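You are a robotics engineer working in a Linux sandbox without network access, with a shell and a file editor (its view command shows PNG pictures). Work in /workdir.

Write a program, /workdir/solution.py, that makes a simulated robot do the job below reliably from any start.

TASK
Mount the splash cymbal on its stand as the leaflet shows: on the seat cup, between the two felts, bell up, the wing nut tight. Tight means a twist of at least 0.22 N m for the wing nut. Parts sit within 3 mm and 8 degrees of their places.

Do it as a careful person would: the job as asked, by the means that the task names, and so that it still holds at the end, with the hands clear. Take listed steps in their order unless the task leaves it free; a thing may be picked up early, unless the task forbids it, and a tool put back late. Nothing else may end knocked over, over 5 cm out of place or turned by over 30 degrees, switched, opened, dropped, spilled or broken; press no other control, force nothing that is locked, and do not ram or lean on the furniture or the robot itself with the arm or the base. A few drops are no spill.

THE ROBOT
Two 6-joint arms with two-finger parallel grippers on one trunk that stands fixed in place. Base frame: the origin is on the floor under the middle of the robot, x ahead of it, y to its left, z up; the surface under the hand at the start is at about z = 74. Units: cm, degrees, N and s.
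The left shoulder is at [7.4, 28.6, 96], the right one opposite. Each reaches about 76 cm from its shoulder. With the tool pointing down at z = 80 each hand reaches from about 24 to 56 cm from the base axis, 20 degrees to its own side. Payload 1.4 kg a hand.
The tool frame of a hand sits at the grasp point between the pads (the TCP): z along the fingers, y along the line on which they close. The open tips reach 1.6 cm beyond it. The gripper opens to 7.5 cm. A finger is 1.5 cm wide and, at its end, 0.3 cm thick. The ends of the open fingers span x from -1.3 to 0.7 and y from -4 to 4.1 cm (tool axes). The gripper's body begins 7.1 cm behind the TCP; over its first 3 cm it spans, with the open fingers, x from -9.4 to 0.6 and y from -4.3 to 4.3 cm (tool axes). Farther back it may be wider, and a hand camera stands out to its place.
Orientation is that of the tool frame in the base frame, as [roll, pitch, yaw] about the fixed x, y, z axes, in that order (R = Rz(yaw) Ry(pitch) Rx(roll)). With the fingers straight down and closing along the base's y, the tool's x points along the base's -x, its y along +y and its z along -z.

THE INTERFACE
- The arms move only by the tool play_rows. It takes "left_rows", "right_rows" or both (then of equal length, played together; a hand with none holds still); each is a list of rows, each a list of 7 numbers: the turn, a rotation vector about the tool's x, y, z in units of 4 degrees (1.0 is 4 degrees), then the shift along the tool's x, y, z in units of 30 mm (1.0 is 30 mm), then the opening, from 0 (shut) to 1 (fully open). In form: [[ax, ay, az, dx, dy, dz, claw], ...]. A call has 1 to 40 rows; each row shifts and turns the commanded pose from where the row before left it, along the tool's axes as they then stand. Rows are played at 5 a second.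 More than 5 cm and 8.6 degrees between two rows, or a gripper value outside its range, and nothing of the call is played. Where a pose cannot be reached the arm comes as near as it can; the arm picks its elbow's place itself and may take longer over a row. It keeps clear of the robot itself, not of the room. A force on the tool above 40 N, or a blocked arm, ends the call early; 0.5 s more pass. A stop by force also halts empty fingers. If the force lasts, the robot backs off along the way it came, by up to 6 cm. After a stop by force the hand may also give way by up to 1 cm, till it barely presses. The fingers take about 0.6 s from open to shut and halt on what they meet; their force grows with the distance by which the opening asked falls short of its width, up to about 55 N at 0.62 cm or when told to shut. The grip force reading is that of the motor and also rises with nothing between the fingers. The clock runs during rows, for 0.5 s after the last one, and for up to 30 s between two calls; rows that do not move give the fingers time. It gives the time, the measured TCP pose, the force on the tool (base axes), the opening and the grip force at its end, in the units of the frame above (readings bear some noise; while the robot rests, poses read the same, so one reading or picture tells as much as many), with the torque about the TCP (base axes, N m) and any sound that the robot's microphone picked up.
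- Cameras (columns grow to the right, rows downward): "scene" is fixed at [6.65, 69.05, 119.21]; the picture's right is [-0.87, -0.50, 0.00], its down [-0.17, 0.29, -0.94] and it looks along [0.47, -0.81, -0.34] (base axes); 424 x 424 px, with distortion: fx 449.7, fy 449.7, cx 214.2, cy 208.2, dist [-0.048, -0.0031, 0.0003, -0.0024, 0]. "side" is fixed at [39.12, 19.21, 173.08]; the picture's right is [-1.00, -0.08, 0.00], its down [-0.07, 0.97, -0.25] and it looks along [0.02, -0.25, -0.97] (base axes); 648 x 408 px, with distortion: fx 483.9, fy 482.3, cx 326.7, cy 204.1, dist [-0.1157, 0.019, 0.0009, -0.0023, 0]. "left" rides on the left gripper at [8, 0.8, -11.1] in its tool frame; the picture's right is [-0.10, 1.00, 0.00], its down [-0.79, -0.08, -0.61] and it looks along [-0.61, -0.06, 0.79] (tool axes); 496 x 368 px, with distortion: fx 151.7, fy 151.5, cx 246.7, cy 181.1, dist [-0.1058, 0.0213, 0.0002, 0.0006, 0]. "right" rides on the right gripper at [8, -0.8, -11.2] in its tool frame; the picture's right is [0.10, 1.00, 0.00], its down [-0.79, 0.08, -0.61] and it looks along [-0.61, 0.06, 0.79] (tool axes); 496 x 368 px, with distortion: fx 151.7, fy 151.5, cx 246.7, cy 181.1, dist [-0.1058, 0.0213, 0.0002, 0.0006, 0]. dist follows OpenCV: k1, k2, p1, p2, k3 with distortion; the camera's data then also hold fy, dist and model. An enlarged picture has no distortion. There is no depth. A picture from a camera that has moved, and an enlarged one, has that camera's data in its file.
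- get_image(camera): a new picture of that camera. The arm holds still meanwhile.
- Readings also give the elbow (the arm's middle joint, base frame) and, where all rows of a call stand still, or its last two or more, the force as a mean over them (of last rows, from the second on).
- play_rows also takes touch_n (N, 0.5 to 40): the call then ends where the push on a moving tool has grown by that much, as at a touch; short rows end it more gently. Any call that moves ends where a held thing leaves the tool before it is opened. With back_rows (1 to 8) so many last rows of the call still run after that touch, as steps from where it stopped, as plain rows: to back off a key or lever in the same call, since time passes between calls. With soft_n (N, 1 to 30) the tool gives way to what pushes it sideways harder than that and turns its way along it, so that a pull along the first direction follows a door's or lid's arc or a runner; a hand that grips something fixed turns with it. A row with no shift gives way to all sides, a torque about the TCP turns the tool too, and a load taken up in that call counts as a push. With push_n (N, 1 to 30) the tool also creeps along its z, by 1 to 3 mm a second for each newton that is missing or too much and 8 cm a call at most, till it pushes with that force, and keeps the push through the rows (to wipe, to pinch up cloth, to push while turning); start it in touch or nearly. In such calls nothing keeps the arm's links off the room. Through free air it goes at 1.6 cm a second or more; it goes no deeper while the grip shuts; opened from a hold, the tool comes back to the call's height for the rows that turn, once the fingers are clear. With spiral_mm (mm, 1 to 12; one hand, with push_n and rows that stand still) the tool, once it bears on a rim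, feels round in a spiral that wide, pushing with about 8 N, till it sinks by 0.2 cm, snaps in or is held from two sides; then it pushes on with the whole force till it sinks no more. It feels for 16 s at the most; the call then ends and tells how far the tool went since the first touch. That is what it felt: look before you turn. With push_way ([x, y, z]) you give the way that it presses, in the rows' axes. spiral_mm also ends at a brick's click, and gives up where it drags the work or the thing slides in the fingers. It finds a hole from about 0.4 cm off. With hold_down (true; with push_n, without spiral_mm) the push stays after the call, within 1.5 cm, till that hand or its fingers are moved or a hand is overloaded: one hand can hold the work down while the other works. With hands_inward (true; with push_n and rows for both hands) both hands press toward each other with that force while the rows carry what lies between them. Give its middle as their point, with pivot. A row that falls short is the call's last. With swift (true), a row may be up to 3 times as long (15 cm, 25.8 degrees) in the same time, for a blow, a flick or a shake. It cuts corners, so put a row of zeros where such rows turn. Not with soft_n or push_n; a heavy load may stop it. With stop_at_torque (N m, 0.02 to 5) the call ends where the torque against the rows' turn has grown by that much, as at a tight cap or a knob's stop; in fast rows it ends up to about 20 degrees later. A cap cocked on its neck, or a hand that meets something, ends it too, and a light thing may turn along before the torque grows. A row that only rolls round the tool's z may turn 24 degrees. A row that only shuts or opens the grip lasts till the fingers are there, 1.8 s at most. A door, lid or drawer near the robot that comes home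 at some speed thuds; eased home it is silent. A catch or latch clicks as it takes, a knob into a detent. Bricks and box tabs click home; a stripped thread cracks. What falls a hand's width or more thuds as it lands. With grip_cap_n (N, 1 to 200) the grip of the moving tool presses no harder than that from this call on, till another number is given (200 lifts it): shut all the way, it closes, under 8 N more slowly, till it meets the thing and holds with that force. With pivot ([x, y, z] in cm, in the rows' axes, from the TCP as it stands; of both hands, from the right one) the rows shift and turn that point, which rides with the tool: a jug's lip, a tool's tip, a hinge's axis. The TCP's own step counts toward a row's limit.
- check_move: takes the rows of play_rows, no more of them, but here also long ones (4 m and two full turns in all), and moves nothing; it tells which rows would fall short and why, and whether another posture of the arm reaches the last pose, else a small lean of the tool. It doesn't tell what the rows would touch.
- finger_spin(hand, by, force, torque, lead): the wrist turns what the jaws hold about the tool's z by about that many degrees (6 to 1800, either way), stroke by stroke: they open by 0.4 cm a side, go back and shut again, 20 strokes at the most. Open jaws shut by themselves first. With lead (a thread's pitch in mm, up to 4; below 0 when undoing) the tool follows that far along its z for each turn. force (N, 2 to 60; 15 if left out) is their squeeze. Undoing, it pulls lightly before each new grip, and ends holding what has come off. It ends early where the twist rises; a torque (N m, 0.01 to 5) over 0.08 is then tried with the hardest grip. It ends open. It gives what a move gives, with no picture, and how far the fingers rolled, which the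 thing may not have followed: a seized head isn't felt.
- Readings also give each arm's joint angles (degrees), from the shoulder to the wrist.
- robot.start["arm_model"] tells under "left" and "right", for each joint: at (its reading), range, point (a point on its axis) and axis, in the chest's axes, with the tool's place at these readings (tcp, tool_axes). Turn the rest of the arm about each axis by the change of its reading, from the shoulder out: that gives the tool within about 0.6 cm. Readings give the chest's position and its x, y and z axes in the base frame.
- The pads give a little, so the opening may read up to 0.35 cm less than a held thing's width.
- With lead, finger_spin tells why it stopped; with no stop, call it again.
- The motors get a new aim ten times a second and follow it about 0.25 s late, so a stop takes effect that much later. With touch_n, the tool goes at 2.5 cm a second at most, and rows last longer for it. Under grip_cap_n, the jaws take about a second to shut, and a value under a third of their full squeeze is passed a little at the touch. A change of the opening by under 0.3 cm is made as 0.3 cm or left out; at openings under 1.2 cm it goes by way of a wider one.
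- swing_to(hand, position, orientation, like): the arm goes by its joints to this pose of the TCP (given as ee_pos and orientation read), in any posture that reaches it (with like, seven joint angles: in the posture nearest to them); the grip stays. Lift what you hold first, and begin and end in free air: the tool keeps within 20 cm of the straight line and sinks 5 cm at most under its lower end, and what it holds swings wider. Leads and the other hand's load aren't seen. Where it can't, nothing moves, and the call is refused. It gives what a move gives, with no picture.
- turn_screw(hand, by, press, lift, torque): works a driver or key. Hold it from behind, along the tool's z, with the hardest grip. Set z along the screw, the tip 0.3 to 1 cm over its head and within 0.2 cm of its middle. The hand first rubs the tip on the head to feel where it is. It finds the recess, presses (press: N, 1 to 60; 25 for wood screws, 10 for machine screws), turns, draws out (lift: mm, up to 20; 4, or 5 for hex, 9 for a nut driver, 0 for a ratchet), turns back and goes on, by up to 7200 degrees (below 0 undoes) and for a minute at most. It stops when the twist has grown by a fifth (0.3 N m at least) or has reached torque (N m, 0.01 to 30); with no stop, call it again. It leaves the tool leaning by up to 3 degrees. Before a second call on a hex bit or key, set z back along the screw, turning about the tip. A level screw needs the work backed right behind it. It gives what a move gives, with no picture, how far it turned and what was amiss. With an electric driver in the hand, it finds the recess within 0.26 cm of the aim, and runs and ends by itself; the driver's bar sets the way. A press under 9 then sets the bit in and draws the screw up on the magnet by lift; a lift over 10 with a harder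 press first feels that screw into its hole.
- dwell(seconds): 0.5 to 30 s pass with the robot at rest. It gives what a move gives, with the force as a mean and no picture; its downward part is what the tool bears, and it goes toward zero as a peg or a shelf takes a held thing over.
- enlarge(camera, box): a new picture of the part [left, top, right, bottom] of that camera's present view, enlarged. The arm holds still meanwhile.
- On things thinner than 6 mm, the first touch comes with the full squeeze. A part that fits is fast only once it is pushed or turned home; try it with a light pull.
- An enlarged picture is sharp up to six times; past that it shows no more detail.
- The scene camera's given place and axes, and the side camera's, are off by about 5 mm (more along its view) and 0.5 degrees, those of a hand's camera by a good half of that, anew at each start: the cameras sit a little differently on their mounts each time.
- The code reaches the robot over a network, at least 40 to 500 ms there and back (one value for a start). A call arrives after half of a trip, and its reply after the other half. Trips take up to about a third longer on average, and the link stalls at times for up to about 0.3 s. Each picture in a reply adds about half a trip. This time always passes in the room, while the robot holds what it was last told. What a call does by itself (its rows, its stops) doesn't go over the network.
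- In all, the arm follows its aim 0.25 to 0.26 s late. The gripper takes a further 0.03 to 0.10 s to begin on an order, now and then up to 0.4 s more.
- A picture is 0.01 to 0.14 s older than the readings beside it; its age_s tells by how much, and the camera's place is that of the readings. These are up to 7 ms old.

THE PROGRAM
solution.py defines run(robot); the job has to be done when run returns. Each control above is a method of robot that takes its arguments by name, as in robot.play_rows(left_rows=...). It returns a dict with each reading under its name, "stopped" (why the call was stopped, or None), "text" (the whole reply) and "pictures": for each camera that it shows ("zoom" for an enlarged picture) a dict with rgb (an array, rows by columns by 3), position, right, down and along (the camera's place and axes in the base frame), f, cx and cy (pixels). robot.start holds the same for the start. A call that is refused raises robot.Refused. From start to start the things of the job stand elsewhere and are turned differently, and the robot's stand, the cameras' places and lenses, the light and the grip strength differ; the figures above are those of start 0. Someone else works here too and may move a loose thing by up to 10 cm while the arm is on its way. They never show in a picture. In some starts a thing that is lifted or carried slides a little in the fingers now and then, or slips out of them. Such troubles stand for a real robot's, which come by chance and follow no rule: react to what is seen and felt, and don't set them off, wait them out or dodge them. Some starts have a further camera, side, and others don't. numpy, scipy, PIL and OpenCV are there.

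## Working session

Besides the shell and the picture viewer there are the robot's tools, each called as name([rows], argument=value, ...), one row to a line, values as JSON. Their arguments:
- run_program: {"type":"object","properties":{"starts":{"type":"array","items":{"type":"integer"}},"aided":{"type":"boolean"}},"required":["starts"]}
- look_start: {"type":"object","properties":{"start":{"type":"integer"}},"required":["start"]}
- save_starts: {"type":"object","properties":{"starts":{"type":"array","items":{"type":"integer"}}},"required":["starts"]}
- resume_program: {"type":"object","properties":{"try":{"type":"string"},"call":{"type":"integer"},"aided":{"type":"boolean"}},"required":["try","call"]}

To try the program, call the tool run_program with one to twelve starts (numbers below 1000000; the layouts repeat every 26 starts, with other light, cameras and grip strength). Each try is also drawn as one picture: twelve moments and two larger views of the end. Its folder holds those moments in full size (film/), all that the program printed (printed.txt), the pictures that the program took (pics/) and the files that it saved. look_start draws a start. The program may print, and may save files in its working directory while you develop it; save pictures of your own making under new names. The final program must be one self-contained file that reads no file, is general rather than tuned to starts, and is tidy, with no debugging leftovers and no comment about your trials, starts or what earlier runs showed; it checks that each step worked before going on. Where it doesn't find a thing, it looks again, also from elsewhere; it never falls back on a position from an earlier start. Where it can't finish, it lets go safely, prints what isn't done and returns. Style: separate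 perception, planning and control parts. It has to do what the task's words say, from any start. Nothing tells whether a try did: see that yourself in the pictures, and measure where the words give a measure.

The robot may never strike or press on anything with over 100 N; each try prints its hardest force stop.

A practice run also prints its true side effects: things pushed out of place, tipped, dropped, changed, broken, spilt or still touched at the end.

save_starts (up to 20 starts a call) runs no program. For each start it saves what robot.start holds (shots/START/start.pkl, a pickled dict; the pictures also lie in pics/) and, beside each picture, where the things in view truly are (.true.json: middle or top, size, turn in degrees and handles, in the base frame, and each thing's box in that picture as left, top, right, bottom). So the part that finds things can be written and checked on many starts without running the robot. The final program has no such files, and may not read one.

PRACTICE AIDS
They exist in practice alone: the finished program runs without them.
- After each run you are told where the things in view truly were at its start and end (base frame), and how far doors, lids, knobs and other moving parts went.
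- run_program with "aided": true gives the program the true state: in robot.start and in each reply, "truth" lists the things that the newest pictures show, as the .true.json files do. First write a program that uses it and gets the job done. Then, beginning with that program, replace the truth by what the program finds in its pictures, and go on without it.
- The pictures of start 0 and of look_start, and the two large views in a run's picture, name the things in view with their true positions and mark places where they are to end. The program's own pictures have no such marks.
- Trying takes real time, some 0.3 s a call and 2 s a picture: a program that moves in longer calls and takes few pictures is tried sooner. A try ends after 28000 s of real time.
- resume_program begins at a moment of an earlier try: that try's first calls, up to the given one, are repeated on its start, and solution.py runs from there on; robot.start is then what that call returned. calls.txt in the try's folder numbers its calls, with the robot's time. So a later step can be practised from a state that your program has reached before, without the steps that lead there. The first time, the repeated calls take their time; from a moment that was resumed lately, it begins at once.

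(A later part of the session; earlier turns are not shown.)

```bash
cd /workdir; ls -R runs/002_start1; head -c 3000 runs/002_start1/printed.txt; cat runs/002_start1/calls.txt; python3 -c "
import cv2,numpy as np,glob
fs=sorted(glob.glob('runs/002_start1/pics/*zoom*.png'))
ims=[cv2.imread(f) for f in fs]
cv2.imwrite('/workdir/pics/m.png',np.vstack([np.hstack(ims[i:i+4]) for i in (0,4)]))
"
```

```text
runs/002_start1:
calls.txt
film
film.png
pics
printed.txt
solution.py

runs/002_start1/film:
00_0s.png
01_0s.png
02_0s.png
03_0s.png
04_0s.png
05_0s.png
06_2s.png
07_2s.png
08_2s.png
09_2s.png
10_2s.png
11_2s.png

runs/002_start1/pics:
000_left.json
000_left.png
000_right.json
000_right.png
000_scene.json
000_scene.png
000_side.json
000_side.png
001_zoom.json
001_zoom.png
002_zoom.json
002_zoom.png
003_zoom.json
003_zoom.png
004_zoom.json
004_zoom.png
005_zoom.json
005_zoom.png
006_zoom.json
006_zoom.png
007_zoom.json
007_zoom.png
008_zoom.json
008_zoom.png
009_zoom.json
009_zoom.png
010_zoom.json
010_zoom.png
dict_keys(['stopped', 'text', 'time_s', 'left_ee_pos', 'left_orientation', 'left_wrist_force', 'left_torque', 'left_width', 'left_grasp_force', 'left_joint angles', 'left_elbow', 'right_ee_pos', 'right_orientation', 'right_wrist_force', 'right_torque', 'right_width', 'right_grasp_force', 'right_joint angles', 'right_elbow', 'chest position', 'chest axes', 'truth', 'pictures', 'arm_model'])
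[{'name': 'seat cup', 'centre': [45.5, -15.5, 76.7], 'size': [3.8, 3.8, 3.6], 'yaw': -90.0, 'tilt': 0, 'foot_top_z': [74.9, 78.5]}, {'name': 'cymbal felt', 'centre': [55.1, -17.3, 75.5], 'size': [3.6, 3.4, 1.2], 'yaw': 28.0, 'tilt': 0, 'foot_top_z': [74.9, 76.1]}, {'name': 'splash cymbal', 'centre': [50.0, 15.0, 80.4], 'size': [15.2, 14.8, 1.4], 'yaw': -90.0, 'tilt': 0, 'foot_top_z': [79.7, 81.1]}, {'name': 'cymbal felt', 'centre': [54.0, -24.0, 75.5], 'size': [3.6, 3.4, 1.2], 'yaw': -90.0, 'tilt': 0, 'foot_top_z': [74.9, 76.1]}, {'name': 'wing nut', 'centre': [45.0, -24.0, 76.1], 'size': [4.6, 1.9, 2.4], 'yaw': -65.0, 'tilt': 0, 'foot_top_z': [74.9, 77.3]}, {'name': 'cymbal stand', 'centre': [50.0, -3.0, 83.3], 'size': [12.0, 12.0, 16.9], 'yaw': -90.0, 'tilt': 0, 'foot_top_z': [74.9, 91.8]}, {'name': 'grey parts board', 'centre': [50.0, -3.0, 77.8], 'size': [56.0, 22.0, 7.7], 'yaw': -90.0, 'tilt': 0, 'foot_top_z': [74.0, 81.7]}]
{'position': array([ 16.23, -71.89, 117.26]), 'right': array([ 0.9251, -0.3796,  0.    ]), 'down': array([-0.1338, -0.326 , -0.9358]), 'along': array([ 0.3553,  0.8658, -0.3524]), 'f': 1594.8, 'cx': -235.4, 'cy': 372.8, 'age_s': 0.107, 'rgb': (424, 424, 3)}
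3.10 times; it has an f, cx and cy of its own
{'position': array([ 16.23, -71.89, 117.26]), 'right': array([ 0.9251, -0.3796,  0.    ]), 'down': array([-0.1338, -0.326 , -0.9358]), 'along': array([ 0.3553,  0.8658, -0.3524]), 'f': 1597.8, 'cx': -235.9, 'cy': 90.0, 'age_s': 0.098, 'rgb': (424, 424, 3)}
3.10 times; it has an f, cx and cy of its own
{'position': array([ 16.23, -71.89, 117.26]), 'right': array([ 0.9251, -0.3796,  0.    ]), 'down': array([-0.1338, -0.326 , -0.9358]), 'along': array([ 0.3553,  0.8658, -0.3524]), 'f': 1554.9, 'cx': 224.3, 'cy': 115.5, 'age_s': 0.096, 'rgb': (424, 424, 3)}
3.02 times; it has an f, cx and cy of its own
{'position': array([ 16.23, -71.89, 117.26]), 'right': array([ 0.9251, -0.3796,  0.    ]), 'down': array([-0.1338, -0.326 , -0.9358]), 'along': array([ 0.3553,  0.8658, -0.3524]), 'f': 1537.5, 'cx': -17.6, 'cy': -200.2, 'age_s': 0.084, 'rgb': (424, 424, 3)}
2.99 times; it has an f, cx and cy of its own
{'position': array([ 16.23, -71.89, 117.26]), 'right': array([ 0.9251, -0.3796,  0.    ]), 'down': array([-0.1338, -0.326 , -0.9358]), 'along': array([ 0.3553,  0.8658, -0.3524]), 'f': 2726.4, 'cx': 260.4, 'cy': 122.8, 'age_s': 0.098, 'rgb': (424, 424, 3)}
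5.29 times; it has an f, cx and cy of its own
{'position': array([ 16.23, -71.89, 117.26]), 'right': array([ 0.9251, -0.3796,  0.    ]), 'down': array([-0.1338, -0.326 , -0.9358]), 'along': ar1 0.1 s enlarge
2 0.3 s enlarge
3 0.5 s enlarge
4 0.8 s enlarge
5 0.9 s enlarge
6 1.1 s enlarge
7 1.3 s enlarge
8 1.5 s enlarge
9 1.6 s enlarge
10 1.8 s enlarge
```

View /workdir/pics/m.png

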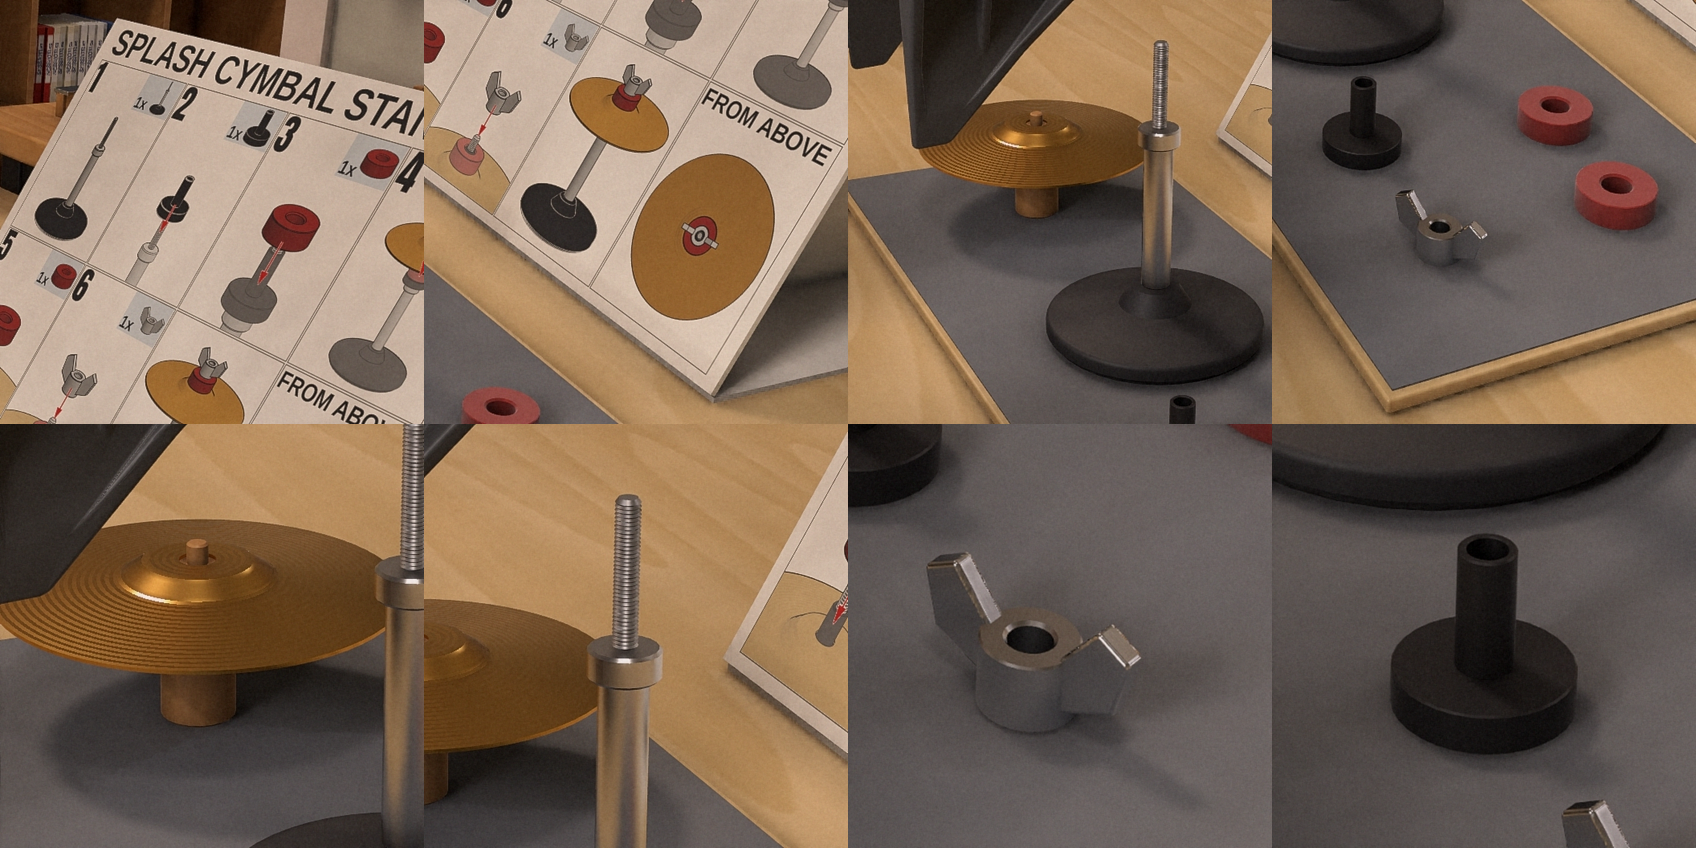

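```bash
cd /workdir; mkdir -p dev; cat > solution.py <<'EOF'
import numpy as np, cv2, os, time, pickle
from scipy.spatial.transform import Rotation as Rot
def pose(r,h):
    return np.array(r[h+'_ee_pos']), Rot.from_euler('xyz',r[h+'_orientation'],degrees=True).as_matrix()
def rows(p0,R0,p1,R1,claw,step=1.5,ang=5,n=None):
    rv=Rot.from_matrix(R0.T@R1).as_rotvec()
    if n is None: n=int(max(1,np.ceil(np.linalg.norm(p1-p0)/step),np.ceil(np.degrees(np.linalg.norm(rv))/ang)))
    out=[];R=R0
    for i in range(n):
        d=R.T@(p1-p0)/n
        out.append(list(np.degrees(rv)/n/4)+list(d/3)+[claw])
        R=R@Rot.from_rotvec(rv/n).as_matrix()
    return out
def show(tag,r,h='right'):
    print(tag,r['time_s'],r[h+'_ee_pos'],r[h+'_orientation'],r[h+'_wrist_force'],r[h+'_torque'],r[h+'_width'],r['stopped'],list(r.get('pictures',{})))
def run(robot):
    print(os.getcwd(), os.listdir('.'), os.path.exists('/workdir/dev'), [a for a in dir(robot) if not a.startswith('_')])
    r=robot.start
    show('start',r)
    t=time.time()
    r=robot.play_rows(right_rows=[[0,0,0,0,0,0,1]])
    print(time.time()-t); print(r['text']); print(r.keys())
    for k in range(3):
        r=robot.play_rows(right_rows=[[0,0,0,0,0,0,1]]); show('zero',r)
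    r=robot.play_rows(right_rows=[[0,0,0,-0.5,0,0,1]]*8); show('x+12',r)
    r=robot.play_rows(right_rows=[[0,0,0,0,0,0,1]]); show('zero',r)
    r=robot.dwell(seconds=1); show('dwell',r)
    r=robot.play_rows(right_rows=[[0,0,0,0,0,0.5,1]]*8); show('z-12',r)
    r=robot.play_rows(right_rows=[[0,0,0,0,0,0,1]]); show('zero',r)
    for ax,name in ((3,'x'),(4,'y'),(5,'z')):
      for s in (1,-1):
        for k in range(6):
            row=[0]*6+[1]; row[ax]=s*0.1/3
            r=robot.play_rows(right_rows=[row]); show(name+str(s*0.1),r)
    t=time.time()
    r=robot.get_image(camera='right'); print(time.time()-t, r['text'], r.keys())
    t=time.time()
    r=robot.enlarge(camera='right',box=[200,130,300,204]); print(time.time()-t, r['text'], r.keys())
    r=robot.check_move(right_rows=[[0,10,0,0,0,0,1]]); print(r['text'], r.keys())
    r=robot.swing_to(hand='right',position=[45,-20,90],orientation=[180,0,180]); print(r['text'])
    r=robot.play_rows(right_rows=[[0,0,0,0,0,0,1]]); show('zero',r)
    open('x.txt','w').write('hi')
EOF
```

```text
(no output)
```

run_program(starts=[1])

```text
start 1: the program ran to its end; ended at 43 s after 50 calls; force stops 0; side effects: none; picture: runs/003_start1/film.png
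truly, at the start (base frame, cm): seat cup middle [45.5, -15.5, 76.7], turned -90.0 degrees; cymbal felt middle [55.1, -17.3, 75.5], turned 28.0 degrees; splash cymbal middle [50.0, 15.0, 80.4], turned -90.0 degrees; cymbal felt middle [54.0, -24.0, 75.5], turned -90.0 degrees; wing nut middle [45.0, -24.0, 76.1], turned -65.0 degrees; cymbal stand middle [50.0, -3.0, 83.3], turned -90.0 degrees; grey parts board middle [50.0, -3.0, 77.8], turned -90.0 degrees
truly, at the end (base frame, cm): seat cup middle [45.5, -15.5, 76.7], turned -90.0 degrees; cymbal felt middle [55.1, -17.3, 75.5], turned 28.0 degrees; splash cymbal middle [50.0, 15.0, 80.4], turned -90.0 degrees; cymbal felt middle [54.0, -24.0, 75.5], turned -90.0 degrees; wing nut middle [45.0, -24.0, 76.1], turned -65.0 degrees; cymbal stand middle [50.0, -3.0, 83.3], turned -90.0 degrees; grey parts board middle [50.0, -3.0, 77.8], turned -90.0 degrees; leaflet middle [76.8, 2.6, 87.3], turned -91.0 degrees
51 None []
z0.1 32.6 [39.83, -25.43, 88.3] [179.5, -0.4, 179.9] [0.7, 0.2, 0.3] [0.07, 0.01, -0.03] 7.51 None []
z0.1 33.4 [39.88, -25.41, 88.27] [179.5, -0.3, 179.9] [0.0, 0.5, 1.0] [0.02, 0.04, -0.01] 7.51 None []
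z0.1 34.3 [39.95, -25.42, 88.26] [179.4, -0.2, 179.9] [-0.4, 0.1, 0.8] [0.0, 0.03, 0.0] 7.51 None []
z0.1 35.1 [39.96, -25.41, 88.14] [179.4, -0.1, 179.9] [-0.2, 0.0, 0.3] [0.01, 0.03, -0.02] 7.51 None []
z0.1 36.0 [39.99, -25.41, 88.07] [179.4, 0.0, 179.9] [-0.2, 1.0, 1.1] [0.01, 0.01, -0.03] 7.51 None []
z-0.1 36.8 [39.99, -25.41, 88.07] [179.4, 0.0, 179.9] [-0.4, 0.1, 0.3] [0.01, -0.01, -0.01] 7.51 None []
z-0.1 37.6 [39.98, -25.42, 88.07] [179.4, 0.0, 179.9] [0.1, 0.2, 0.3] [-0.01, -0.03, -0.01] 7.51 None []
z-0.1 38.4 [39.98, -25.42, 88.07] [179.4, 0.0, 179.9] [0.0, -0.6, 0.0] [0.01, -0.04, 0.02] 7.51 None []
z-0.1 39.2 [39.9, -25.44, 88.08] [179.4, -0.2, 179.9] [-1.1, 0.3, -0.7] [-0.04, -0.06, -0.03] 7.51 None []
z-0.1 40.1 [39.79, -25.44, 88.13] [179.5, -0.5, 179.9] [-1.8, 0.2, -0.7] [-0.01, -0.05, -0.02] 7.51 None []
z-0.1 40.9 [39.79, -25.45, 88.13] [179.5, -0.5, 179.9] [-0.8, 0.0, 0.2] [-0.02, -0.02, -0.04] 7.51 None []
0.37906956672668457 taken dict_keys(['stopped', 'text', 'taken', 'pictures'])
0.3422849178314209 4.84 times; it has an f, cx and cy of its own dict_keys(['stopped', 'text', '4.84 times; it has an f, cx and cy of its own', 'pictures'])
right hand would fall short: row 1 (row 1: joint 4 at its end (1 is at the shoulder); short by 0.1 cm and 19.0 degrees; no clear posture reaches the last pose from here; it does with the tool turned by [16.0, -21.0, -14.0] degrees about the base axes) dict_keys(['stopped', 'text', 'right hand would fall short', 'pictures'])
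time_s: 42.5
left_ee_pos: [27.35, 2.55, 97.85]
left_orientation: [-179.9, 0.7, 179.7]
left_wrist_force: [0.1, -0.7, -0.2]
left_torque: [0.0, 0.0, 0.01]
left_width: 7.51
left_grasp_force: 0.0
left_joint angles: [47.1, 22.8, 0.0, 77.3, 79.3, 90.5, 46.7]
left_elbow: [14.28, 21.03, 120.3]
right_ee_pos: [44.8, -20.09, 90.27]
right_orientation: [179.7, 0.1, -179.9]
right_wrist_force: [-4.0, -0.7, -0.5]
right_torque: [0.02, -0.01, 0.04]
right_width: 7.51
right_grasp_force: 0.0
right_joint angles: [12.8, 40.4, 0.0, 67.5, 72.0, 89.7, 12.7]
right_elbow: [24.61, -25.81, 116.09]
chest position: [0.01, -0.02, 96.0]
chest axes: [[1.0, 0.0, 0.0], [0.0, 1.0, 0.0], [0.0, 0.0, 1.0]]
zero 43.3 [44.83, -20.01, 90.26] [179.7, 0.2, -179.8] [-2.6, -0.6, 0.4] [0.02, 0.04, -0.03] 7.51 None []
```

```bash
cd /workdir; ls runs/003_start1 runs/003_start1/pics; head -70 runs/003_start1/printed.txt | cut -c1-400
```

```text
runs/003_start1:
calls.txt
film
film.png
pics
printed.txt
solution.py
x.txt

runs/003_start1/pics:
000_left.json
000_left.png
000_right.json
000_right.png
000_scene.json
000_scene.png
000_side.json
000_side.png
053_right.json
053_right.png
054_zoom.json
054_zoom.png
/workdir/runs/003_start1 ['.link', 'solution.py', 'printed.txt', 'pics'] True ['Refused', 'start']
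start 0.0 [29.51, -25.68, 100.44] [179.5, -0.9, 180.0] [-0.3, -0.4, -0.4] [0.02, 0.01, 0.02] 7.51 None ['scene', 'right', 'left', 'side']
0.20362019538879395
time_s: 0.8
left_ee_pos: [27.34, 2.54, 97.84]
left_orientation: [-179.9, 0.7, 179.6]
left_wrist_force: [-0.3, -0.8, 0.2]
left_mean force: [0.2, 0.19, 0.12]
left_torque: [-0.01, -0.01, 0.03]
left_width: 7.51
left_grasp_force: 0.1
left_joint angles: [47.1, 22.8, 0.0, 77.4, 79.3, 90.5, 46.7]
left_elbow: [14.28, 21.03, 120.3]
right_ee_pos: [29.51, -25.68, 100.44]
right_orientation: [179.5, -0.9, 180.0]
right_wrist_force: [0.8, 0.8, 0.4]
right_mean force: [-0.17, -0.19, 0.02]
right_torque: [-0.02, 0.01, 0.0]
right_width: 7.51
right_grasp_force: 0.0
right_joint angles: [8.5, 3.2, 0.0, 95.9, 81.7, 89.4, 8.4]
right_elbow: [9.4, -29.5, 122.39]
right joints allow a turn about the tool's z of: [110.0, -130.0]
chest position: [0.01, -0.02, 96.0]
chest axes: [[1.0, 0.0, 0.0], [0.0, 1.0, 0.0], [0.0, 0.0, 1.0]]
dict_keys(['stopped', 'text', 'time_s', 'left_ee_pos', 'left_orientation', 'left_wrist_force', 'left_mean force', 'left_torque', 'left_width', 'left_grasp_force', 'left_joint angles', 'left_elbow', 'right_ee_pos', 'right_orientation', 'right_wrist_force', 'right_mean force', 'right_torque', 'right_width', 'right_grasp_force', 'right_joint angles', 'right_elbow', "right joints allow a turn about th
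zero 1.6 [29.51, -25.68, 100.44] [179.5, -0.9, 180.0] [-0.1, 0.0, 0.7] [-0.01, 0.01, 0.0] 7.51 None []
zero 2.5 [29.51, -25.68, 100.44] [179.5, -0.9, 180.0] [0.3, -0.3, 0.1] [0.01, -0.02, -0.02] 7.51 None []
zero 3.3 [29.51, -25.68, 100.44] [179.5, -0.9, 180.0] [0.7, 0.0, 0.0] [-0.01, 0.0, 0.03] 7.51 None []
x+12 5.5 [39.8, -25.39, 100.31] [179.5, -0.5, 179.9] [-2.4, -0.3, -2.0] [0.01, -0.06, -0.03] 7.51 None []
zero 6.3 [39.8, -25.4, 100.31] [179.5, -0.5, 179.9] [-2.6, -0.8, -1.0] [0.01, -0.01, 0.01] 7.51 None []
dwell 8.0 [39.81, -25.4, 100.32] [179.5, -0.5, 179.9] [-2.4, 0.1, -0.8] [0.02, -0.02, -0.01] 7.51 None []
z-12 10.2 [39.99, -25.48, 88.66] [179.4, -0.1, 179.9] [-0.9, -0.2, 0.7] [0.01, 0.02, -0.03] 7.51 None []
zero 11.0 [39.98, -25.47, 88.66] [179.4, -0.1, 179.9] [-0.7, 0.1, 1.1] [-0.01, 0.02, -0.05] 7.51 None []
x0.1 11.9 [39.87, -25.49, 88.56] [179.4, -0.2, 179.9] [-0.3, -0.1, 0.2] [0.01, 0.02, -0.02] 7.51 None []
x0.1 12.7 [39.83, -25.51, 88.52] [179.5, -0.3, 179.9] [-0.3, -0.7, 0.0] [-0.02, 0.01, -0.03] 7.51 None []
x0.1 13.5 [39.71, -25.49, 88.39] [179.5, -0.5, 179.9] [-0.7, 0.4, 0.2] [-0.02, 0.02, -0.02] 7.51 None []
x0.1 14.3 [39.61, -25.55, 88.33] [179.5, -0.6, 179.9] [0.8, 1.1, 0.3] [0.01, 0.02, -0.04] 7.51 None []
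x0.1 15.2 [39.43, -25.5, 88.13] [179.5, -0.9, 179.9] [0.6, -0.1, -0.2] [-0.01, 0.02, -0.01] 7.51 None []
x0.1 16.0 [39.35, -25.52, 88.09] [179.5, -1.0, 179.9] [0.8, -0.4, -0.3] [0.0, 0.0, 0.04] 7.51 None []
x-0.1 16.8 [39.36, -25.53, 88.09] [179.5, -1.0, 179.9] [0.7, -0.4, 0.1] [0.01, -0.02, -0.02] 7.51 None []
x-0.1 17.6 [39.37, -25.56, 88.09] [179.5, -1.1, 179.9] [-1.8, 0.3, 0.4] [0.0, 0.01, 0.03] 7.51 None []
x-0.1 18.5 [39.38, -25.53, 88.1] [179.5, -1.0, 179.9] [-1.7, -0.4, 0.0] [0.01, 0.02, -0.04] 7.51 None []
x-0.1 19.3 [39.43, -25.53, 88.14] [179.5, -1.0, 179.9] [-1.5, 0.8, 0.4] [-0.03, 0.02, -0.01] 7.51 None []
x-0.1 20.1 [39.63, -25.54, 88.24] [179.5, -0.7, 179.9] [-2.8, 0.2, -0.9] [0.04, 0.03, -0.04] 7.51 None []
x-0.1 20.9 [39.8, -25.52, 88.3] [179.5, -0.5, 179.9] [-0.5, -0.7, -0.2] [0.03, -0.03, -0.03] 7.51 None []
y0.1 21.8 [39.8, -25.49, 88.31] [179.5, -0.4, 179.9] [-1.3, -0.9, 0.3] [-0.02, 0.0, -0.01] 7.51 None []
y0.1 22.7 [39.81, -25.4, 88.28] [179.5, -0.5, -180.0] [-2.9, -0.2, -0.5] [0.01, 0.0, 0.0] 7.51 None []
y0.1 23.5 [39.83, -25.37, 88.3] [179.5, -0.4, -179.9] [-1.5, -0.3, -0.5] [0.0, -0.02, 0.0] 7.51 None []
y0.1 24.4 [39.82, -25.35, 88.31] [179.5, -0.4, -179.9] [-1.0, -0.1, -0.2] [-0.01, 0.0, 0.02] 7.51 None []
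y0.1 25.2 [39.8, -25.21, 88.27] [179.5, -0.5, -179.9] [-1.6, -0.2, -0.2] [0.01, 0.0, 0.04] 7.51 None []
y0.1 26.0 [39.78, -25.12, 88.29] [179.5, -0.5, -179.9] [-1.1, -0.1, 0.0] [0.03, -0.01, 0.0] 7.51 None []
y-0.1 26.8 [39.78, -25.13, 88.29] [179.5, -0.5, -179.9] [-1.8, -0.5, 0.1] [0.01, -0.02, 0.01] 7.51 None []
y-0.1 27.6 [39.79, -25.16, 88.29] [179.5, -0.5, -179.9] [-1.1, -0.3, 0.6] [-0.01, 0.0, 0.0] 7.51 None []
y-0.1 28.4 [39.8, -25.23, 88.3] [179.5, -0.5, -180.0] [-0.8, -0.1, -1.1] [-0.01, -0.02, -0.01] 7.51 None []
y-0.1 29.3 [39.81, -25.26, 88.3] [179.5, -0.5, 179.9] [-1.3, 0.0, -0.3] [-0.03, 0.0, 0.0] 7.51 None []
y-0.1 30.1 [39.8, -25.32, 88.3] [179.5, -0.4, 179.9] [-0.8, 0.0, 0.2] [0.02, 0.04, 0.0] 7.51 None []
y-0.1 31.0 [39.8, -25.32, 88.3] [179.5, -0.5, 179.9] [-0.9, -0.1, -0.3] [-0.01, 0.0, -0.02] 7.51 None []
z0.1 31.8 [39.81, -25.37, 88.29] [179.5, -0.5, 179.9] [-1.0, -1.1, 0.8] [-0.01, -0.02, 0.0] 7.51 None []
z0.1 32.6 [39.83, -25.43, 88.3] [179.5, -0.4, 179.9] [0.7, 0.2, 0.3] [0.07, 0.01, -0.03] 7.51 None []
z0.1 33.4 [39.88, -25.41, 88.27] [179.5, -0.3, 179.9] [0.0, 0.5, 1.0] [0.02, 0.04, -0.01] 7.51 None []
z0.1 34.3 [39.95, -25.42, 88.26] [179.4, -0.2, 179.9] [-0.4, 0.1, 0.8] [0.0, 0.03, 0.0] 7.51 None []
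z0.1 35.1 [39.96, -25.41, 88.14] [179.4, -0.1, 179.9] [-0.2, 0.0, 0.3] [0.01, 0.03, -0.02] 7.51 None []
z0.1 36.0 [39.99, -25.41, 88.07] [179.4, 0.0, 179.9] [-0.2, 1.0, 1.1] [0.01, 0.01, -0.03] 7.51 None []
z-0.1 36.8 [39.99, -25.41, 88.07] [179.4, 0.0, 179.9] [-0.4, 0.1, 0.3] [0.01, -0.01, -0.01] 7.51 None []
z-0.1 37.6 [39.98, -25.42, 88.07] [179.4, 0.0, 179.9] [0.1, 0.2, 0.3] [-0.01, -0.03, -0.01] 7.51 None []
z-0.1 38.4 [39.98, -25.42, 88.07] [179.4, 0.0, 179.9] [0.0, -0.6, 0.0] [0.01, -0.04, 0.02] 7.51 None []
z-0.1 39.2 [39.9, -25.44, 88.08] [179.4, -0.2, 179.9] [-1.1, 0.3, -0.7] [-0.04, -0.06, -0.03] 7.51 None []
z-0.1 40.1 [39.79, -25.44, 88.13] [179.5, -0.5, 179.9] [-1.8, 0.2, -0.7] [-0.01, -0.05, -0.02] 7.51 None []
z-0.1 40.9 [39.79, -25.45, 88.13] [179.5, -0.5, 179.9] [-0.8, 0.0, 0.2] [-0.02, -0.02, -0.04] 7.51 None []
```

```bash
cd /workdir; cat > dev/kin.py <<'EOF'
import numpy as np
from scipy.spatial.transform import Rotation as Rot
def rotv(v): return Rot.from_rotvec(v).as_matrix()
def logR(R): return Rot.from_matrix(R).as_rotvec()
J=[0,1,3,4,5,6]
class Kin:
    def __init__(s,start,hand):
        m=start['arm_model'][hand]
        c=np.array(start['chest position']); A=np.array(start['chest axes']).T
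        s.q0=np.radians(m['at'])[J]; s.lim=np.radians(m['range'])[J]
        s.pt=np.array(m['point'])[J]@A.T+c; ax=np.array(m['axis'])[J]@A.T; s.ax=ax/np.linalg.norm(ax,axis=1)[:,None]
        s.p0=A@np.array(m['tcp'])+c; s.R0=Rot.from_matrix(A@np.array(m['tool_axes']).T).as_matrix()
    def fk(s,q,jac=False):
        R=np.eye(3);t=np.zeros(3);P=[];W=[]
        for i in range(6):
            P.append(R@s.pt[i]+t);W.append(R@s.ax[i])
            Ri=rotv(s.ax[i]*(q[i]-s.q0[i]))
            t=t+R@(s.pt[i]-Ri@s.pt[i]);R=R@Ri
        p=R@s.p0+t;R=R@s.R0
        if jac:
            W=np.array(W);return p,R,np.vstack([np.cross(W,p-np.array(P)).T,W.T])
        return p,R
    def ik(s,p,R,q=None):
        q=s.q0.copy() if q is None else q.copy()
        w=np.array([1,1,1,20,20,20.])
        for it in range(80):
            pp,RR,Jm=s.fk(q,True)
            e=np.r_[p-pp,logR(R@RR.T)]*w
            if np.linalg.norm(e)<1e-4: break
            Jw=Jm*w[:,None]
            dq=np.linalg.solve(Jw.T@Jw+0.05*np.eye(6),Jw.T@e)
            dq*=min(1,0.3/np.abs(dq).max())
            q=np.clip(q+dq,s.lim[:,0],s.lim[:,1])
        return q,np.linalg.norm(e)
def tool(az,tilt,roll=0):
    """fingers lean by tilt from straight down toward azimuth az"""
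    return Rot.from_euler('z',az,degrees=True).as_matrix()@Rot.from_euler('y',-tilt,degrees=True).as_matrix()@np.diag([-1.,1,-1])@Rot.from_euler('z',roll,degrees=True).as_matrix()
EOF
cd dev; python3 -c "
from kin import *
import pickle
np.set_printoptions(precision=1,suppress=True)
st=pickle.load(open('../shots/1/start.pkl','rb'))
K=Kin(st,'right');L=Kin(st,'left')
print(K.fk(np.radians([12.8, 40.4,  67.5, 72.0, 89.7, 12.7])))
for xy in [(45,-3),(50,-3),(50,2),(45,7),(50,7),(50,-8),(40,7)]:
  for nm,k,b in (('R',K,(6,-30)),('L',L,(6,30))):
    az=np.degrees(np.arctan2(xy[1]-b[1],xy[0]-b[0]))
    s=f'{xy} {nm} r={np.hypot(xy[0]-b[0],xy[1]-b[1]):.1f} '
    for t in (0,20,30,35,40,50):
        q,e=k.ik(np.array([*xy,95.]),tool(az,t))
        s+=f' t{t}:'+(f'{np.degrees(q[2]):.0f}/{np.degrees(q[3]):.0f}' if e<.01 else '--')
    print(s)
"
cd ..; python3 -c "
import cv2,numpy as np,json
im=cv2.imread('runs/002_start1/pics/006_zoom.png')
g=im[70:240,198:210].mean((1,2))
f=np.abs(np.fft.rfft((g-g.mean())[15:140]*np.hanning(125),4096)); k=f[300:].argmax()+300; print('period',4096/k)
cv2.imwrite('pics/m.png',np.hstack([cv2.resize(im[50:300,130:280],None,fx=4,fy=4,interpolation=cv2.INTER_CUBIC),cv2.resize(cv2.imread('runs/002_start1/pics/007_zoom.png')[90:340,60:310],None,fx=4,fy=4,interpolation=cv2.INTER_CUBIC)]))
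"
```

```text
(array([ 44.8, -20.1,  90.2]), array([[-1., -0.,  0.],
       [-0.,  1.,  0.],
       [-0.,  0., -1.]]))
(45, -3) R r=47.4  t0:-- t20:61/61 t30:80/43 t35:88/34 t40:96/25 t50:109/8
(45, -3) L r=51.1  t0:-- t20:37/71 t30:66/48 t35:76/38 t40:84/29 t50:99/10
(50, -3) R r=51.6  t0:-- t20:31/74 t30:63/49 t35:73/39 t40:82/29 t50:98/11
(50, -3) L r=55.0  t0:-- t20:-- t30:44/57 t35:58/45 t40:70/34 t50:87/14
(50, 2) R r=54.4  t0:-- t20:-- t30:48/55 t35:61/44 t40:72/33 t50:89/13
(50, 2) L r=52.2  t0:-- t20:22/79 t30:61/50 t35:71/40 t40:81/30 t50:96/11
(45, 7) R r=53.8  t0:-- t20:-- t30:52/54 t35:64/42 t40:74/32 t50:91/13
(45, 7) L r=45.3  t0:-- t20:70/58 t30:87/41 t35:95/32 t40:102/24 t50:115/7
(50, 7) R r=57.5  t0:-- t20:-- t30:-- t35:42/52 t40:58/39 t50:78/17
(50, 7) L r=49.6  t0:-- t20:49/66 t30:72/46 t35:81/36 t40:89/27 t50:103/9
(50, -8) R r=49.2  t0:-- t20:51/65 t30:73/45 t35:82/36 t40:90/27 t50:104/9
(50, -8) L r=58.1  t0:-- t20:-- t30:-- t35:37/54 t40:54/40 t50:76/18
(40, 7) R r=50.2  t0:-- t20:44/68 t30:69/47 t35:79/37 t40:87/28 t50:102/10
(40, 7) L r=41.0  t0:49/86 t20:85/53 t30:99/38 t35:106/30 t40:112/22 t50:124/6
period 3.992202729044834
```

View /workdir/pics/m.png

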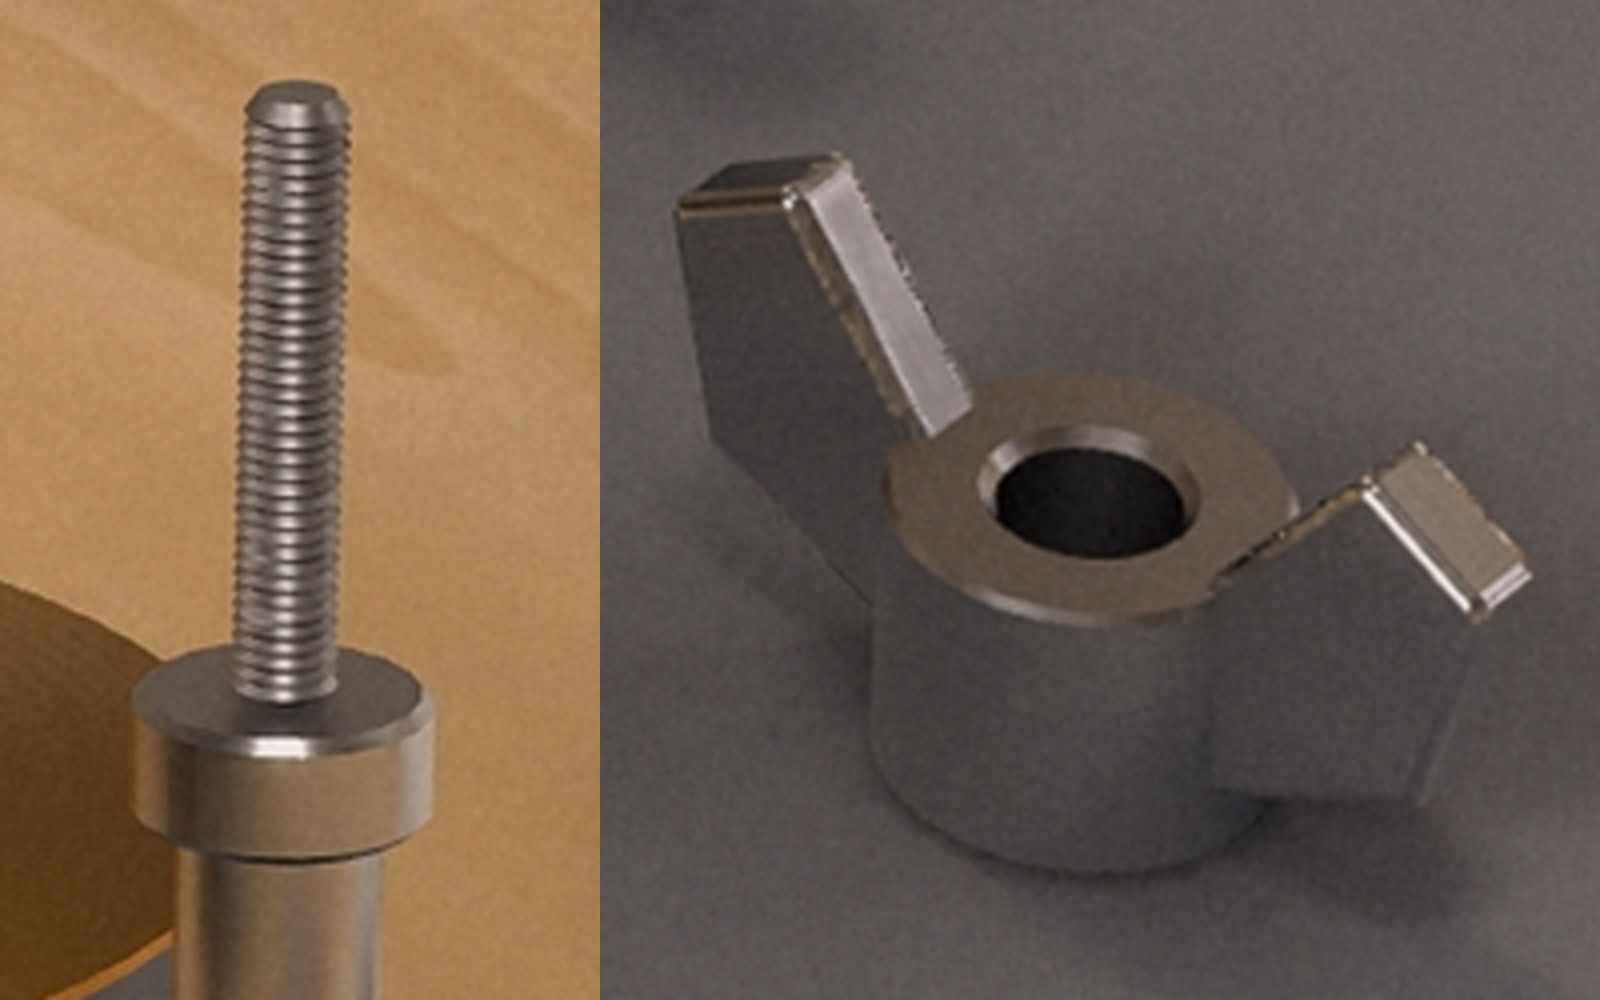

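```bash
cd /workdir; cat > dev/lib.py <<'EOF'
import numpy as np, cv2, pickle
from kin import *
np.set_printoptions(precision=2,suppress=True,linewidth=160)
def rows_to(p0,R0,p1,R1,claw,step=2.0,ang=6,n=None):
    rv=logR(R0.T@R1)
    if n is None: n=int(max(1,np.ceil(np.linalg.norm(p1-p0)/step),np.ceil(np.degrees(np.linalg.norm(rv))/ang)))
    out=[];R=R0
    for i in range(n):
        d=R.T@(p1-p0)/n
        out.append([float(x) for x in list(np.degrees(rv)/n/4)+list(d/3)+[claw]])
        R=R@rotv(rv/n)
    return out
class Arm:
    def __init__(s,robot,hand):
        s.robot=robot;s.h=hand;s.r=robot.start
        s.kin=Kin(pickle.load(open('/workdir/shots/1/start.pkl','rb')),hand)
        s.sync(); s.claw=1.0 if s.r[hand+'_width']>7 else 0.
        s.base=np.array([6,30. if hand=='left' else -30])
    def sync(s): s.p,s.R=s.read()
    def read(s):
        return np.array(s.r[s.h+'_ee_pos']), Rot.from_euler('xyz',s.r[s.h+'_orientation'],degrees=True).as_matrix()
    def q(s):
        return s.kin.ik(*s.read(),np.radians(s.r[s.h+'_joint angles'])[J])[0]
    def az(s,p): return np.degrees(np.arctan2(p[1]-s.base[1],p[0]-s.base[0]))
    def play(s,rows,**kw):
        for i in range(0,len(rows),40):
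            s.r=s.robot.play_rows(**{s.h+'_rows':rows[i:i+40]},**kw)
            extra=[l for l in s.r['text'].split('\n') if not l.startswith(('time_s','left_','right_','chest','right joints','left joints'))]
            if extra or s.r['stopped']: print('   !!',s.r['stopped'],extra)
            if s.r['stopped']: s.sync(); break
        return s.r
    def path(s,poses,claw=None,step=2.0,ang=6,n=None,**kw):
        if claw is not None: s.claw=claw
        rows=[]
        for p,R in poses:
            p=np.array(p,float); R=s.R if R is None else R
            rows+=rows_to(s.p,s.R,p,R,s.claw,step,ang,n); s.p,s.R=p,R
        return s.play(rows,**kw)
    def move(s,p,R=None,**kw): return s.path([(p,R)],**kw)
    def by(s,d,**kw): return s.move(s.p+np.array(d),**kw)
    def grip(s,claw,n=3,**kw):
        s.claw=claw; return s.play([[0,0,0,0,0,0,claw]]*n,**kw)
    def swing(s,p,R):
        q,e=s.kin.ik(np.array(p,float),R,s.q())
        like=list(np.degrees(q)); like.insert(2,0.)
        s.r=s.robot.swing_to(hand=s.h,position=[float(x) for x in p],orientation=[float(x) for x in Rot.from_matrix(R).as_euler('xyz',degrees=True)],like=[float(x) for x in like])
        s.p,s.R=np.array(p,float),R
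    def show(s,tag=''):
        p,R=s.read();h=s.h;r=s.r
        print(tag,h[0],r['time_s'],'p',p,'err',p-s.p,np.degrees(logR(R@s.R.T)),'F',r[h+'_wrist_force'],'T',r[h+'_torque'],'w',r[h+'_width'],r[h+'_grasp_force'])
LOG=[]
def snap(robot,arm,cam=None,box=None,tag=''):
    cam=cam or arm.h
    if box is None: r=robot.get_image(camera=cam); p=r['pictures'][cam]
    else: r=robot.enlarge(camera=cam,box=[float(b) for b in box]); p=r['pictures']['zoom']
    LOG.append(dict(tag=tag,cam=cam,box=box,pic=p,truth=r.get('truth'),r={k:v for k,v in arm.r.items() if k not in('pictures','arm_model')}))
    pickle.dump(LOG,open('log.pkl','wb'))
    return p,r.get('truth')
def truth(ts,name):
    return [t for t in ts if t['name']==name]
EOF
cat > solution.py <<'EOF'
import sys; sys.path.insert(0,'/workdir/dev')
from lib import *
def run(robot):
    T=robot.start['truth']; S=np.array(truth(T,'cymbal stand')[0]['centre']); top=np.array([S[0],S[1],91.8])
    R=Arm(robot,'right');L=Arm(robot,'left')
    C=np.array(truth(T,'seat cup')[0]['centre'])
    L.move([30,22,98],tool(-20,20)); L.show('park')
    p=C+[-2,0,10]
    R.move(p,tool(R.az(p),35)); R.show('over cup'); snap(robot,R,tag='overcup')
    p=C+[0,0,4]
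    R.move(p,tool(R.az(p),35)); R.show('over cup'); snap(robot,R,tag='overcup2'); snap(robot,R,box=[186,130,310,222],tag='overcup2')
    R.by([0,0,16])
    p=top+[0,0,4]
    R.move(p,tool(R.az(p),35)); R.show('over rod'); snap(robot,R,tag='rod'); snap(robot,R,box=[186,130,310,222],tag='rod')
    R.grip(0); snap(robot,R,box=[206,150,290,212],tag='shut')
    R.grip(0.5); snap(robot,R,box=[186,130,310,222],tag='half')
    a=L.az(top); p=top+[-5*np.cos(np.radians(a)),-5*np.sin(np.radians(a)),2]
    L.move(p,tool(a,45)); L.show('left view'); snap(robot,L,tag='lview'); snap(robot,L,box=[186,130,310,222],tag='lview')
    snap(robot,R,cam='scene'); snap(robot,R,cam='side')
    L.move([30,22,98],tool(-20,20))
    R.by([0,0,2])
    q0,_=R.kin.ik(R.p,R.R,R.q())
    for j in range(6):
        out=[]
        for d in (2,0,-2,0,0.3,0.6,0.9,1.2,0):
            q=q0.copy(); q[j]+=np.radians(d)
            R.move(*R.kin.fk(q)); out.append(np.degrees(R.q()-q0))
        print(j); print(np.array(out))
EOF
```

```text
(no output)
```

run_program(starts=[1], aided=true)

```text
start 1: the program ran to its end; ended at 70 s after 75 calls; force stops 0; side effects: none; picture: runs/004_start1/film.png
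truly, at the start (base frame, cm): seat cup middle [45.5, -15.5, 76.7], turned -90.0 degrees; cymbal felt middle [55.1, -17.3, 75.5], turned 28.0 degrees; splash cymbal middle [50.0, 15.0, 80.4], turned -90.0 degrees; cymbal felt middle [54.0, -24.0, 75.5], turned -90.0 degrees; wing nut middle [45.0, -24.0, 76.1], turned -65.0 degrees; cymbal stand middle [50.0, -3.0, 83.3], turned -90.0 degrees; grey parts board middle [50.0, -3.0, 77.8], turned -90.0 degrees
truly, at the end (base frame, cm): seat cup middle [45.5, -15.5, 76.7], turned -90.0 degrees; cymbal felt middle [55.1, -17.3, 75.5], turned 28.0 degrees; splash cymbal middle [50.0, 15.0, 80.4], turned -90.0 degrees; cymbal felt middle [54.0, -24.0, 75.5], turned -90.0 degrees; wing nut middle [45.0, -24.0, 76.1], turned -65.0 degrees; cymbal stand middle [50.0, -3.0, 83.3], turned -90.0 degrees; grey parts board middle [50.0, -3.0, 77.8], turned -90.0 degrees; leaflet middle [76.8, 2.6, 87.3], turned -91.0 degrees
-15.2   81.39] err [0.14 0.3  0.69] [ 0.58 -0.64  0.27] F [0.4, 0.0, 1.6] T [0.0, 0.03, -0.03] w 7.51 0.0
over rod r 11.9 p [49.78 -3.03 96.12] err [-0.22 -0.03  0.32] [ 0.35 -0.26 -0.12] F [-3.2, -1.9, -1.8] T [0.05, -0.02, 0.01] w 7.51 0.2
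left view l 19.3 p [45.42  1.63 94.06] err [-0.58  1.63  0.26] [0.94 1.66 1.36] F [-6.7, 8.8, 1.1] T [-0.81, -0.48, -0.25] w 7.48 0.0
0
[[ 1.89 -0.56  0.87 -0.41  0.38 -0.31]
 [ 0.22 -0.41  0.22 -0.11  0.18 -0.03]
 [-1.72 -0.25  0.04  0.01  0.21  0.01]
 [-0.2  -0.31  0.02  0.09  0.06 -0.05]
 [ 0.06 -0.28 -0.02  0.1   0.1  -0.  ]
 [ 0.47 -0.34  0.12  0.03  0.1   0.  ]
 [ 0.66 -0.44  0.31 -0.17  0.1  -0.  ]
 [ 1.08 -0.47  0.36 -0.19  0.11  0.01]
 [ 0.33 -0.3   0.05  0.05  0.14  0.06]]
1
[[ 0.14  1.35 -0.13  0.18  0.09 -0.02]
 [ 0.03  0.96  0.42 -0.07 -0.12 -0.03]
 [-0.01 -1.08  0.35 -0.07 -0.15 -0.06]
 [ 0.05 -0.7   0.11  0.09 -0.01 -0.01]
 [ 0.07 -0.19 -0.12  0.21  0.    0.  ]
 [ 0.09 -0.11 -0.08  0.09  0.01  0.02]
 [ 0.13  0.13 -0.03 -0.2   0.08 -0.03]
 [ 0.07  0.55  0.15 -0.1  -0.1   0.01]
 [ 0.09  0.47  0.22 -0.19 -0.04 -0.06]]
2
[[ 0.08  0.35  1.62 -0.16 -0.15 -0.07]
 [ 0.09  0.31  0.52  0.16 -0.19  0.02]
 [-0.01  0.28 -1.31 -0.17 -0.18  0.02]
 [ 0.04  0.32 -0.96  0.04 -0.12 -0.02]
 [-0.02  0.28  0.11 -0.08 -0.15 -0.07]
 [ 0.12  0.34  0.35  0.01 -0.03 -0.04]
 [ 0.1   0.29  0.45 -0.04 -0.04 -0.05]
 [ 0.07  0.3   0.61  0.39 -0.1   0.01]
 [ 0.07  0.25  0.64  0.01 -0.15 -0.07]]
3
[[ 0.01  0.29  0.6   1.51 -0.03 -0.05]
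 [ 0.1   0.18  0.62  0.11 -0.08  0.03]
 [ 0.13  0.28  0.2  -1.48 -0.02 -0.03]
 [ 0.19  0.28  0.29 -0.57 -0.04 -0.06]
 [-0.02  0.26  0.25 -0.21 -0.19  0.01]
 [ 0.1   0.32  0.2   0.18 -0.09 -0.14]
 [ 0.03  0.16  0.38  0.25 -0.12 -0.03]
 [ 0.07  0.17  0.36  0.77 -0.05 -0.08]
 [ 0.1   0.22  0.27  0.31 -0.04 -0.06]]
4
[[ 0.06  0.27 -0.03  0.46  1.5  -0.  ]
 [ 0.01  0.21 -0.03  0.22  0.27 -0.05]
 [ 0.23  0.18  0.04  0.08 -1.22 -0.03]
 [ 0.03  0.32 -0.16  0.34 -0.22 -0.03]
 [-0.    0.19  0.11  0.1  -0.34 -0.06]
 [ 0.    0.21  0.08  0.11 -0.08  0.03]
 [-0.05  0.18  0.05 -0.03  0.24 -0.09]
 [-0.04  0.15  0.16 -0.11  0.24 -0.09]
 [-0.    0.18  0.06 -0.05  0.12  0.03]]
5
[[-0.    0.19  0.12 -0.02  0.06  1.67]
 [ 0.06  0.22  0.1  -0.02  0.01  0.16]
 [ 0.12  0.22  0.09 -0.03  0.09 -1.6 ]
 [-0.03  0.2   0.11 -0.01  0.02 -0.41]
 [ 0.09  0.12  0.26 -0.08  0.06 -0.06]
 [ 0.06  0.13  0.24 -0.07  0.05  0.08]
 [ 0.06  0.13  0.19 -0.03  0.13  0.33]
 [-0.02  0.11  0.23 -0.04  0.06  0.67]
 [ 0.09  0.12  0.26 -0.08  0.13  0.19]]
```

```bash
cd /workdir; head -12 runs/004_start1/printed.txt; cat > dev/mont.py <<'EOF'
import sys,cv2,glob,numpy as np,os
def mont(fs,cols=3,out='/workdir/pics/m.png',w=496,h=368):
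    ims=[]
    for f in fs:
        im=cv2.imread(f) if isinstance(f,str) else f
        s=min(w/im.shape[1],h/im.shape[0]); im=cv2.resize(im,None,fx=s,fy=s,interpolation=cv2.INTER_AREA if s<1 else cv2.INTER_CUBIC)
        c=np.zeros((h,w,3),np.uint8); c[:min(h,im.shape[0]),:min(w,im.shape[1])]=im[:h,:w]
        if isinstance(f,str): cv2.putText(c,os.path.basename(f)[:-4],(3,12),0,0.45,(0,255,255),1)
        ims.append(c)
    while len(ims)%cols: ims.append(np.zeros((h,w,3),np.uint8))
    cv2.imwrite(out,np.vstack([np.hstack(ims[i:i+cols]) for i in range(0,len(ims),cols)]))
if __name__=='__main__':
    d=glob.glob(f'/workdir/runs/{int(sys.argv[1]):03d}_*')[0]
    fs=[f for f in sorted(glob.glob(d+'/pics/*.png')) if not os.path.basename(f).startswith('000')]
    if len(sys.argv)>2: fs=eval('fs['+sys.argv[2]+']') if ':' in sys.argv[2] else [fs[int(i)] for i in sys.argv[2].split(',')]
    cols=int(sys.argv[3]) if len(sys.argv)>3 else 3
    w=int(sys.argv[4]) if len(sys.argv)>4 else 496
    print(len(fs)); mont(fs,cols,w=w,h=w*368//496)
EOF
python3 dev/mont.py 4
```

```text
park l 2.6 p [29.94 21.91 98.  ] err [-0.06 -0.09  0.  ] [0.28 0.22 0.17] F [0.9, -1.5, 1.9] T [0.03, 0.05, 0.07] w 7.51 0.1
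over cup r 5.7 p [ 43.65 -15.39  87.19] err [0.15 0.11 0.49] [ 0.75 -0.36 -0.34] F [0.4, -0.6, 1.1] T [0.0, 0.02, 0.0] w 7.51 0.1
over cup r 7.3 p [ 45.64 -15.2   81.39] err [0.14 0.3  0.69] [ 0.58 -0.64  0.27] F [0.4, 0.0, 1.6] T [0.0, 0.03, -0.03] w 7.51 0.0
over rod r 11.9 p [49.78 -3.03 96.12] err [-0.22 -0.03  0.32] [ 0.35 -0.26 -0.12] F [-3.2, -1.9, -1.8] T [0.05, -0.02, 0.01] w 7.51 0.2
left view l 19.3 p [45.42  1.63 94.06] err [-0.58  1.63  0.26] [0.94 1.66 1.36] F [-6.7, 8.8, 1.1] T [-0.81, -0.48, -0.25] w 7.48 0.0
0
[[ 1.89 -0.56  0.87 -0.41  0.38 -0.31]
 [ 0.22 -0.41  0.22 -0.11  0.18 -0.03]
 [-1.72 -0.25  0.04  0.01  0.21  0.01]
 [-0.2  -0.31  0.02  0.09  0.06 -0.05]
 [ 0.06 -0.28 -0.02  0.1   0.1  -0.  ]
 [ 0.47 -0.34  0.12  0.03  0.1   0.  ]
11
```

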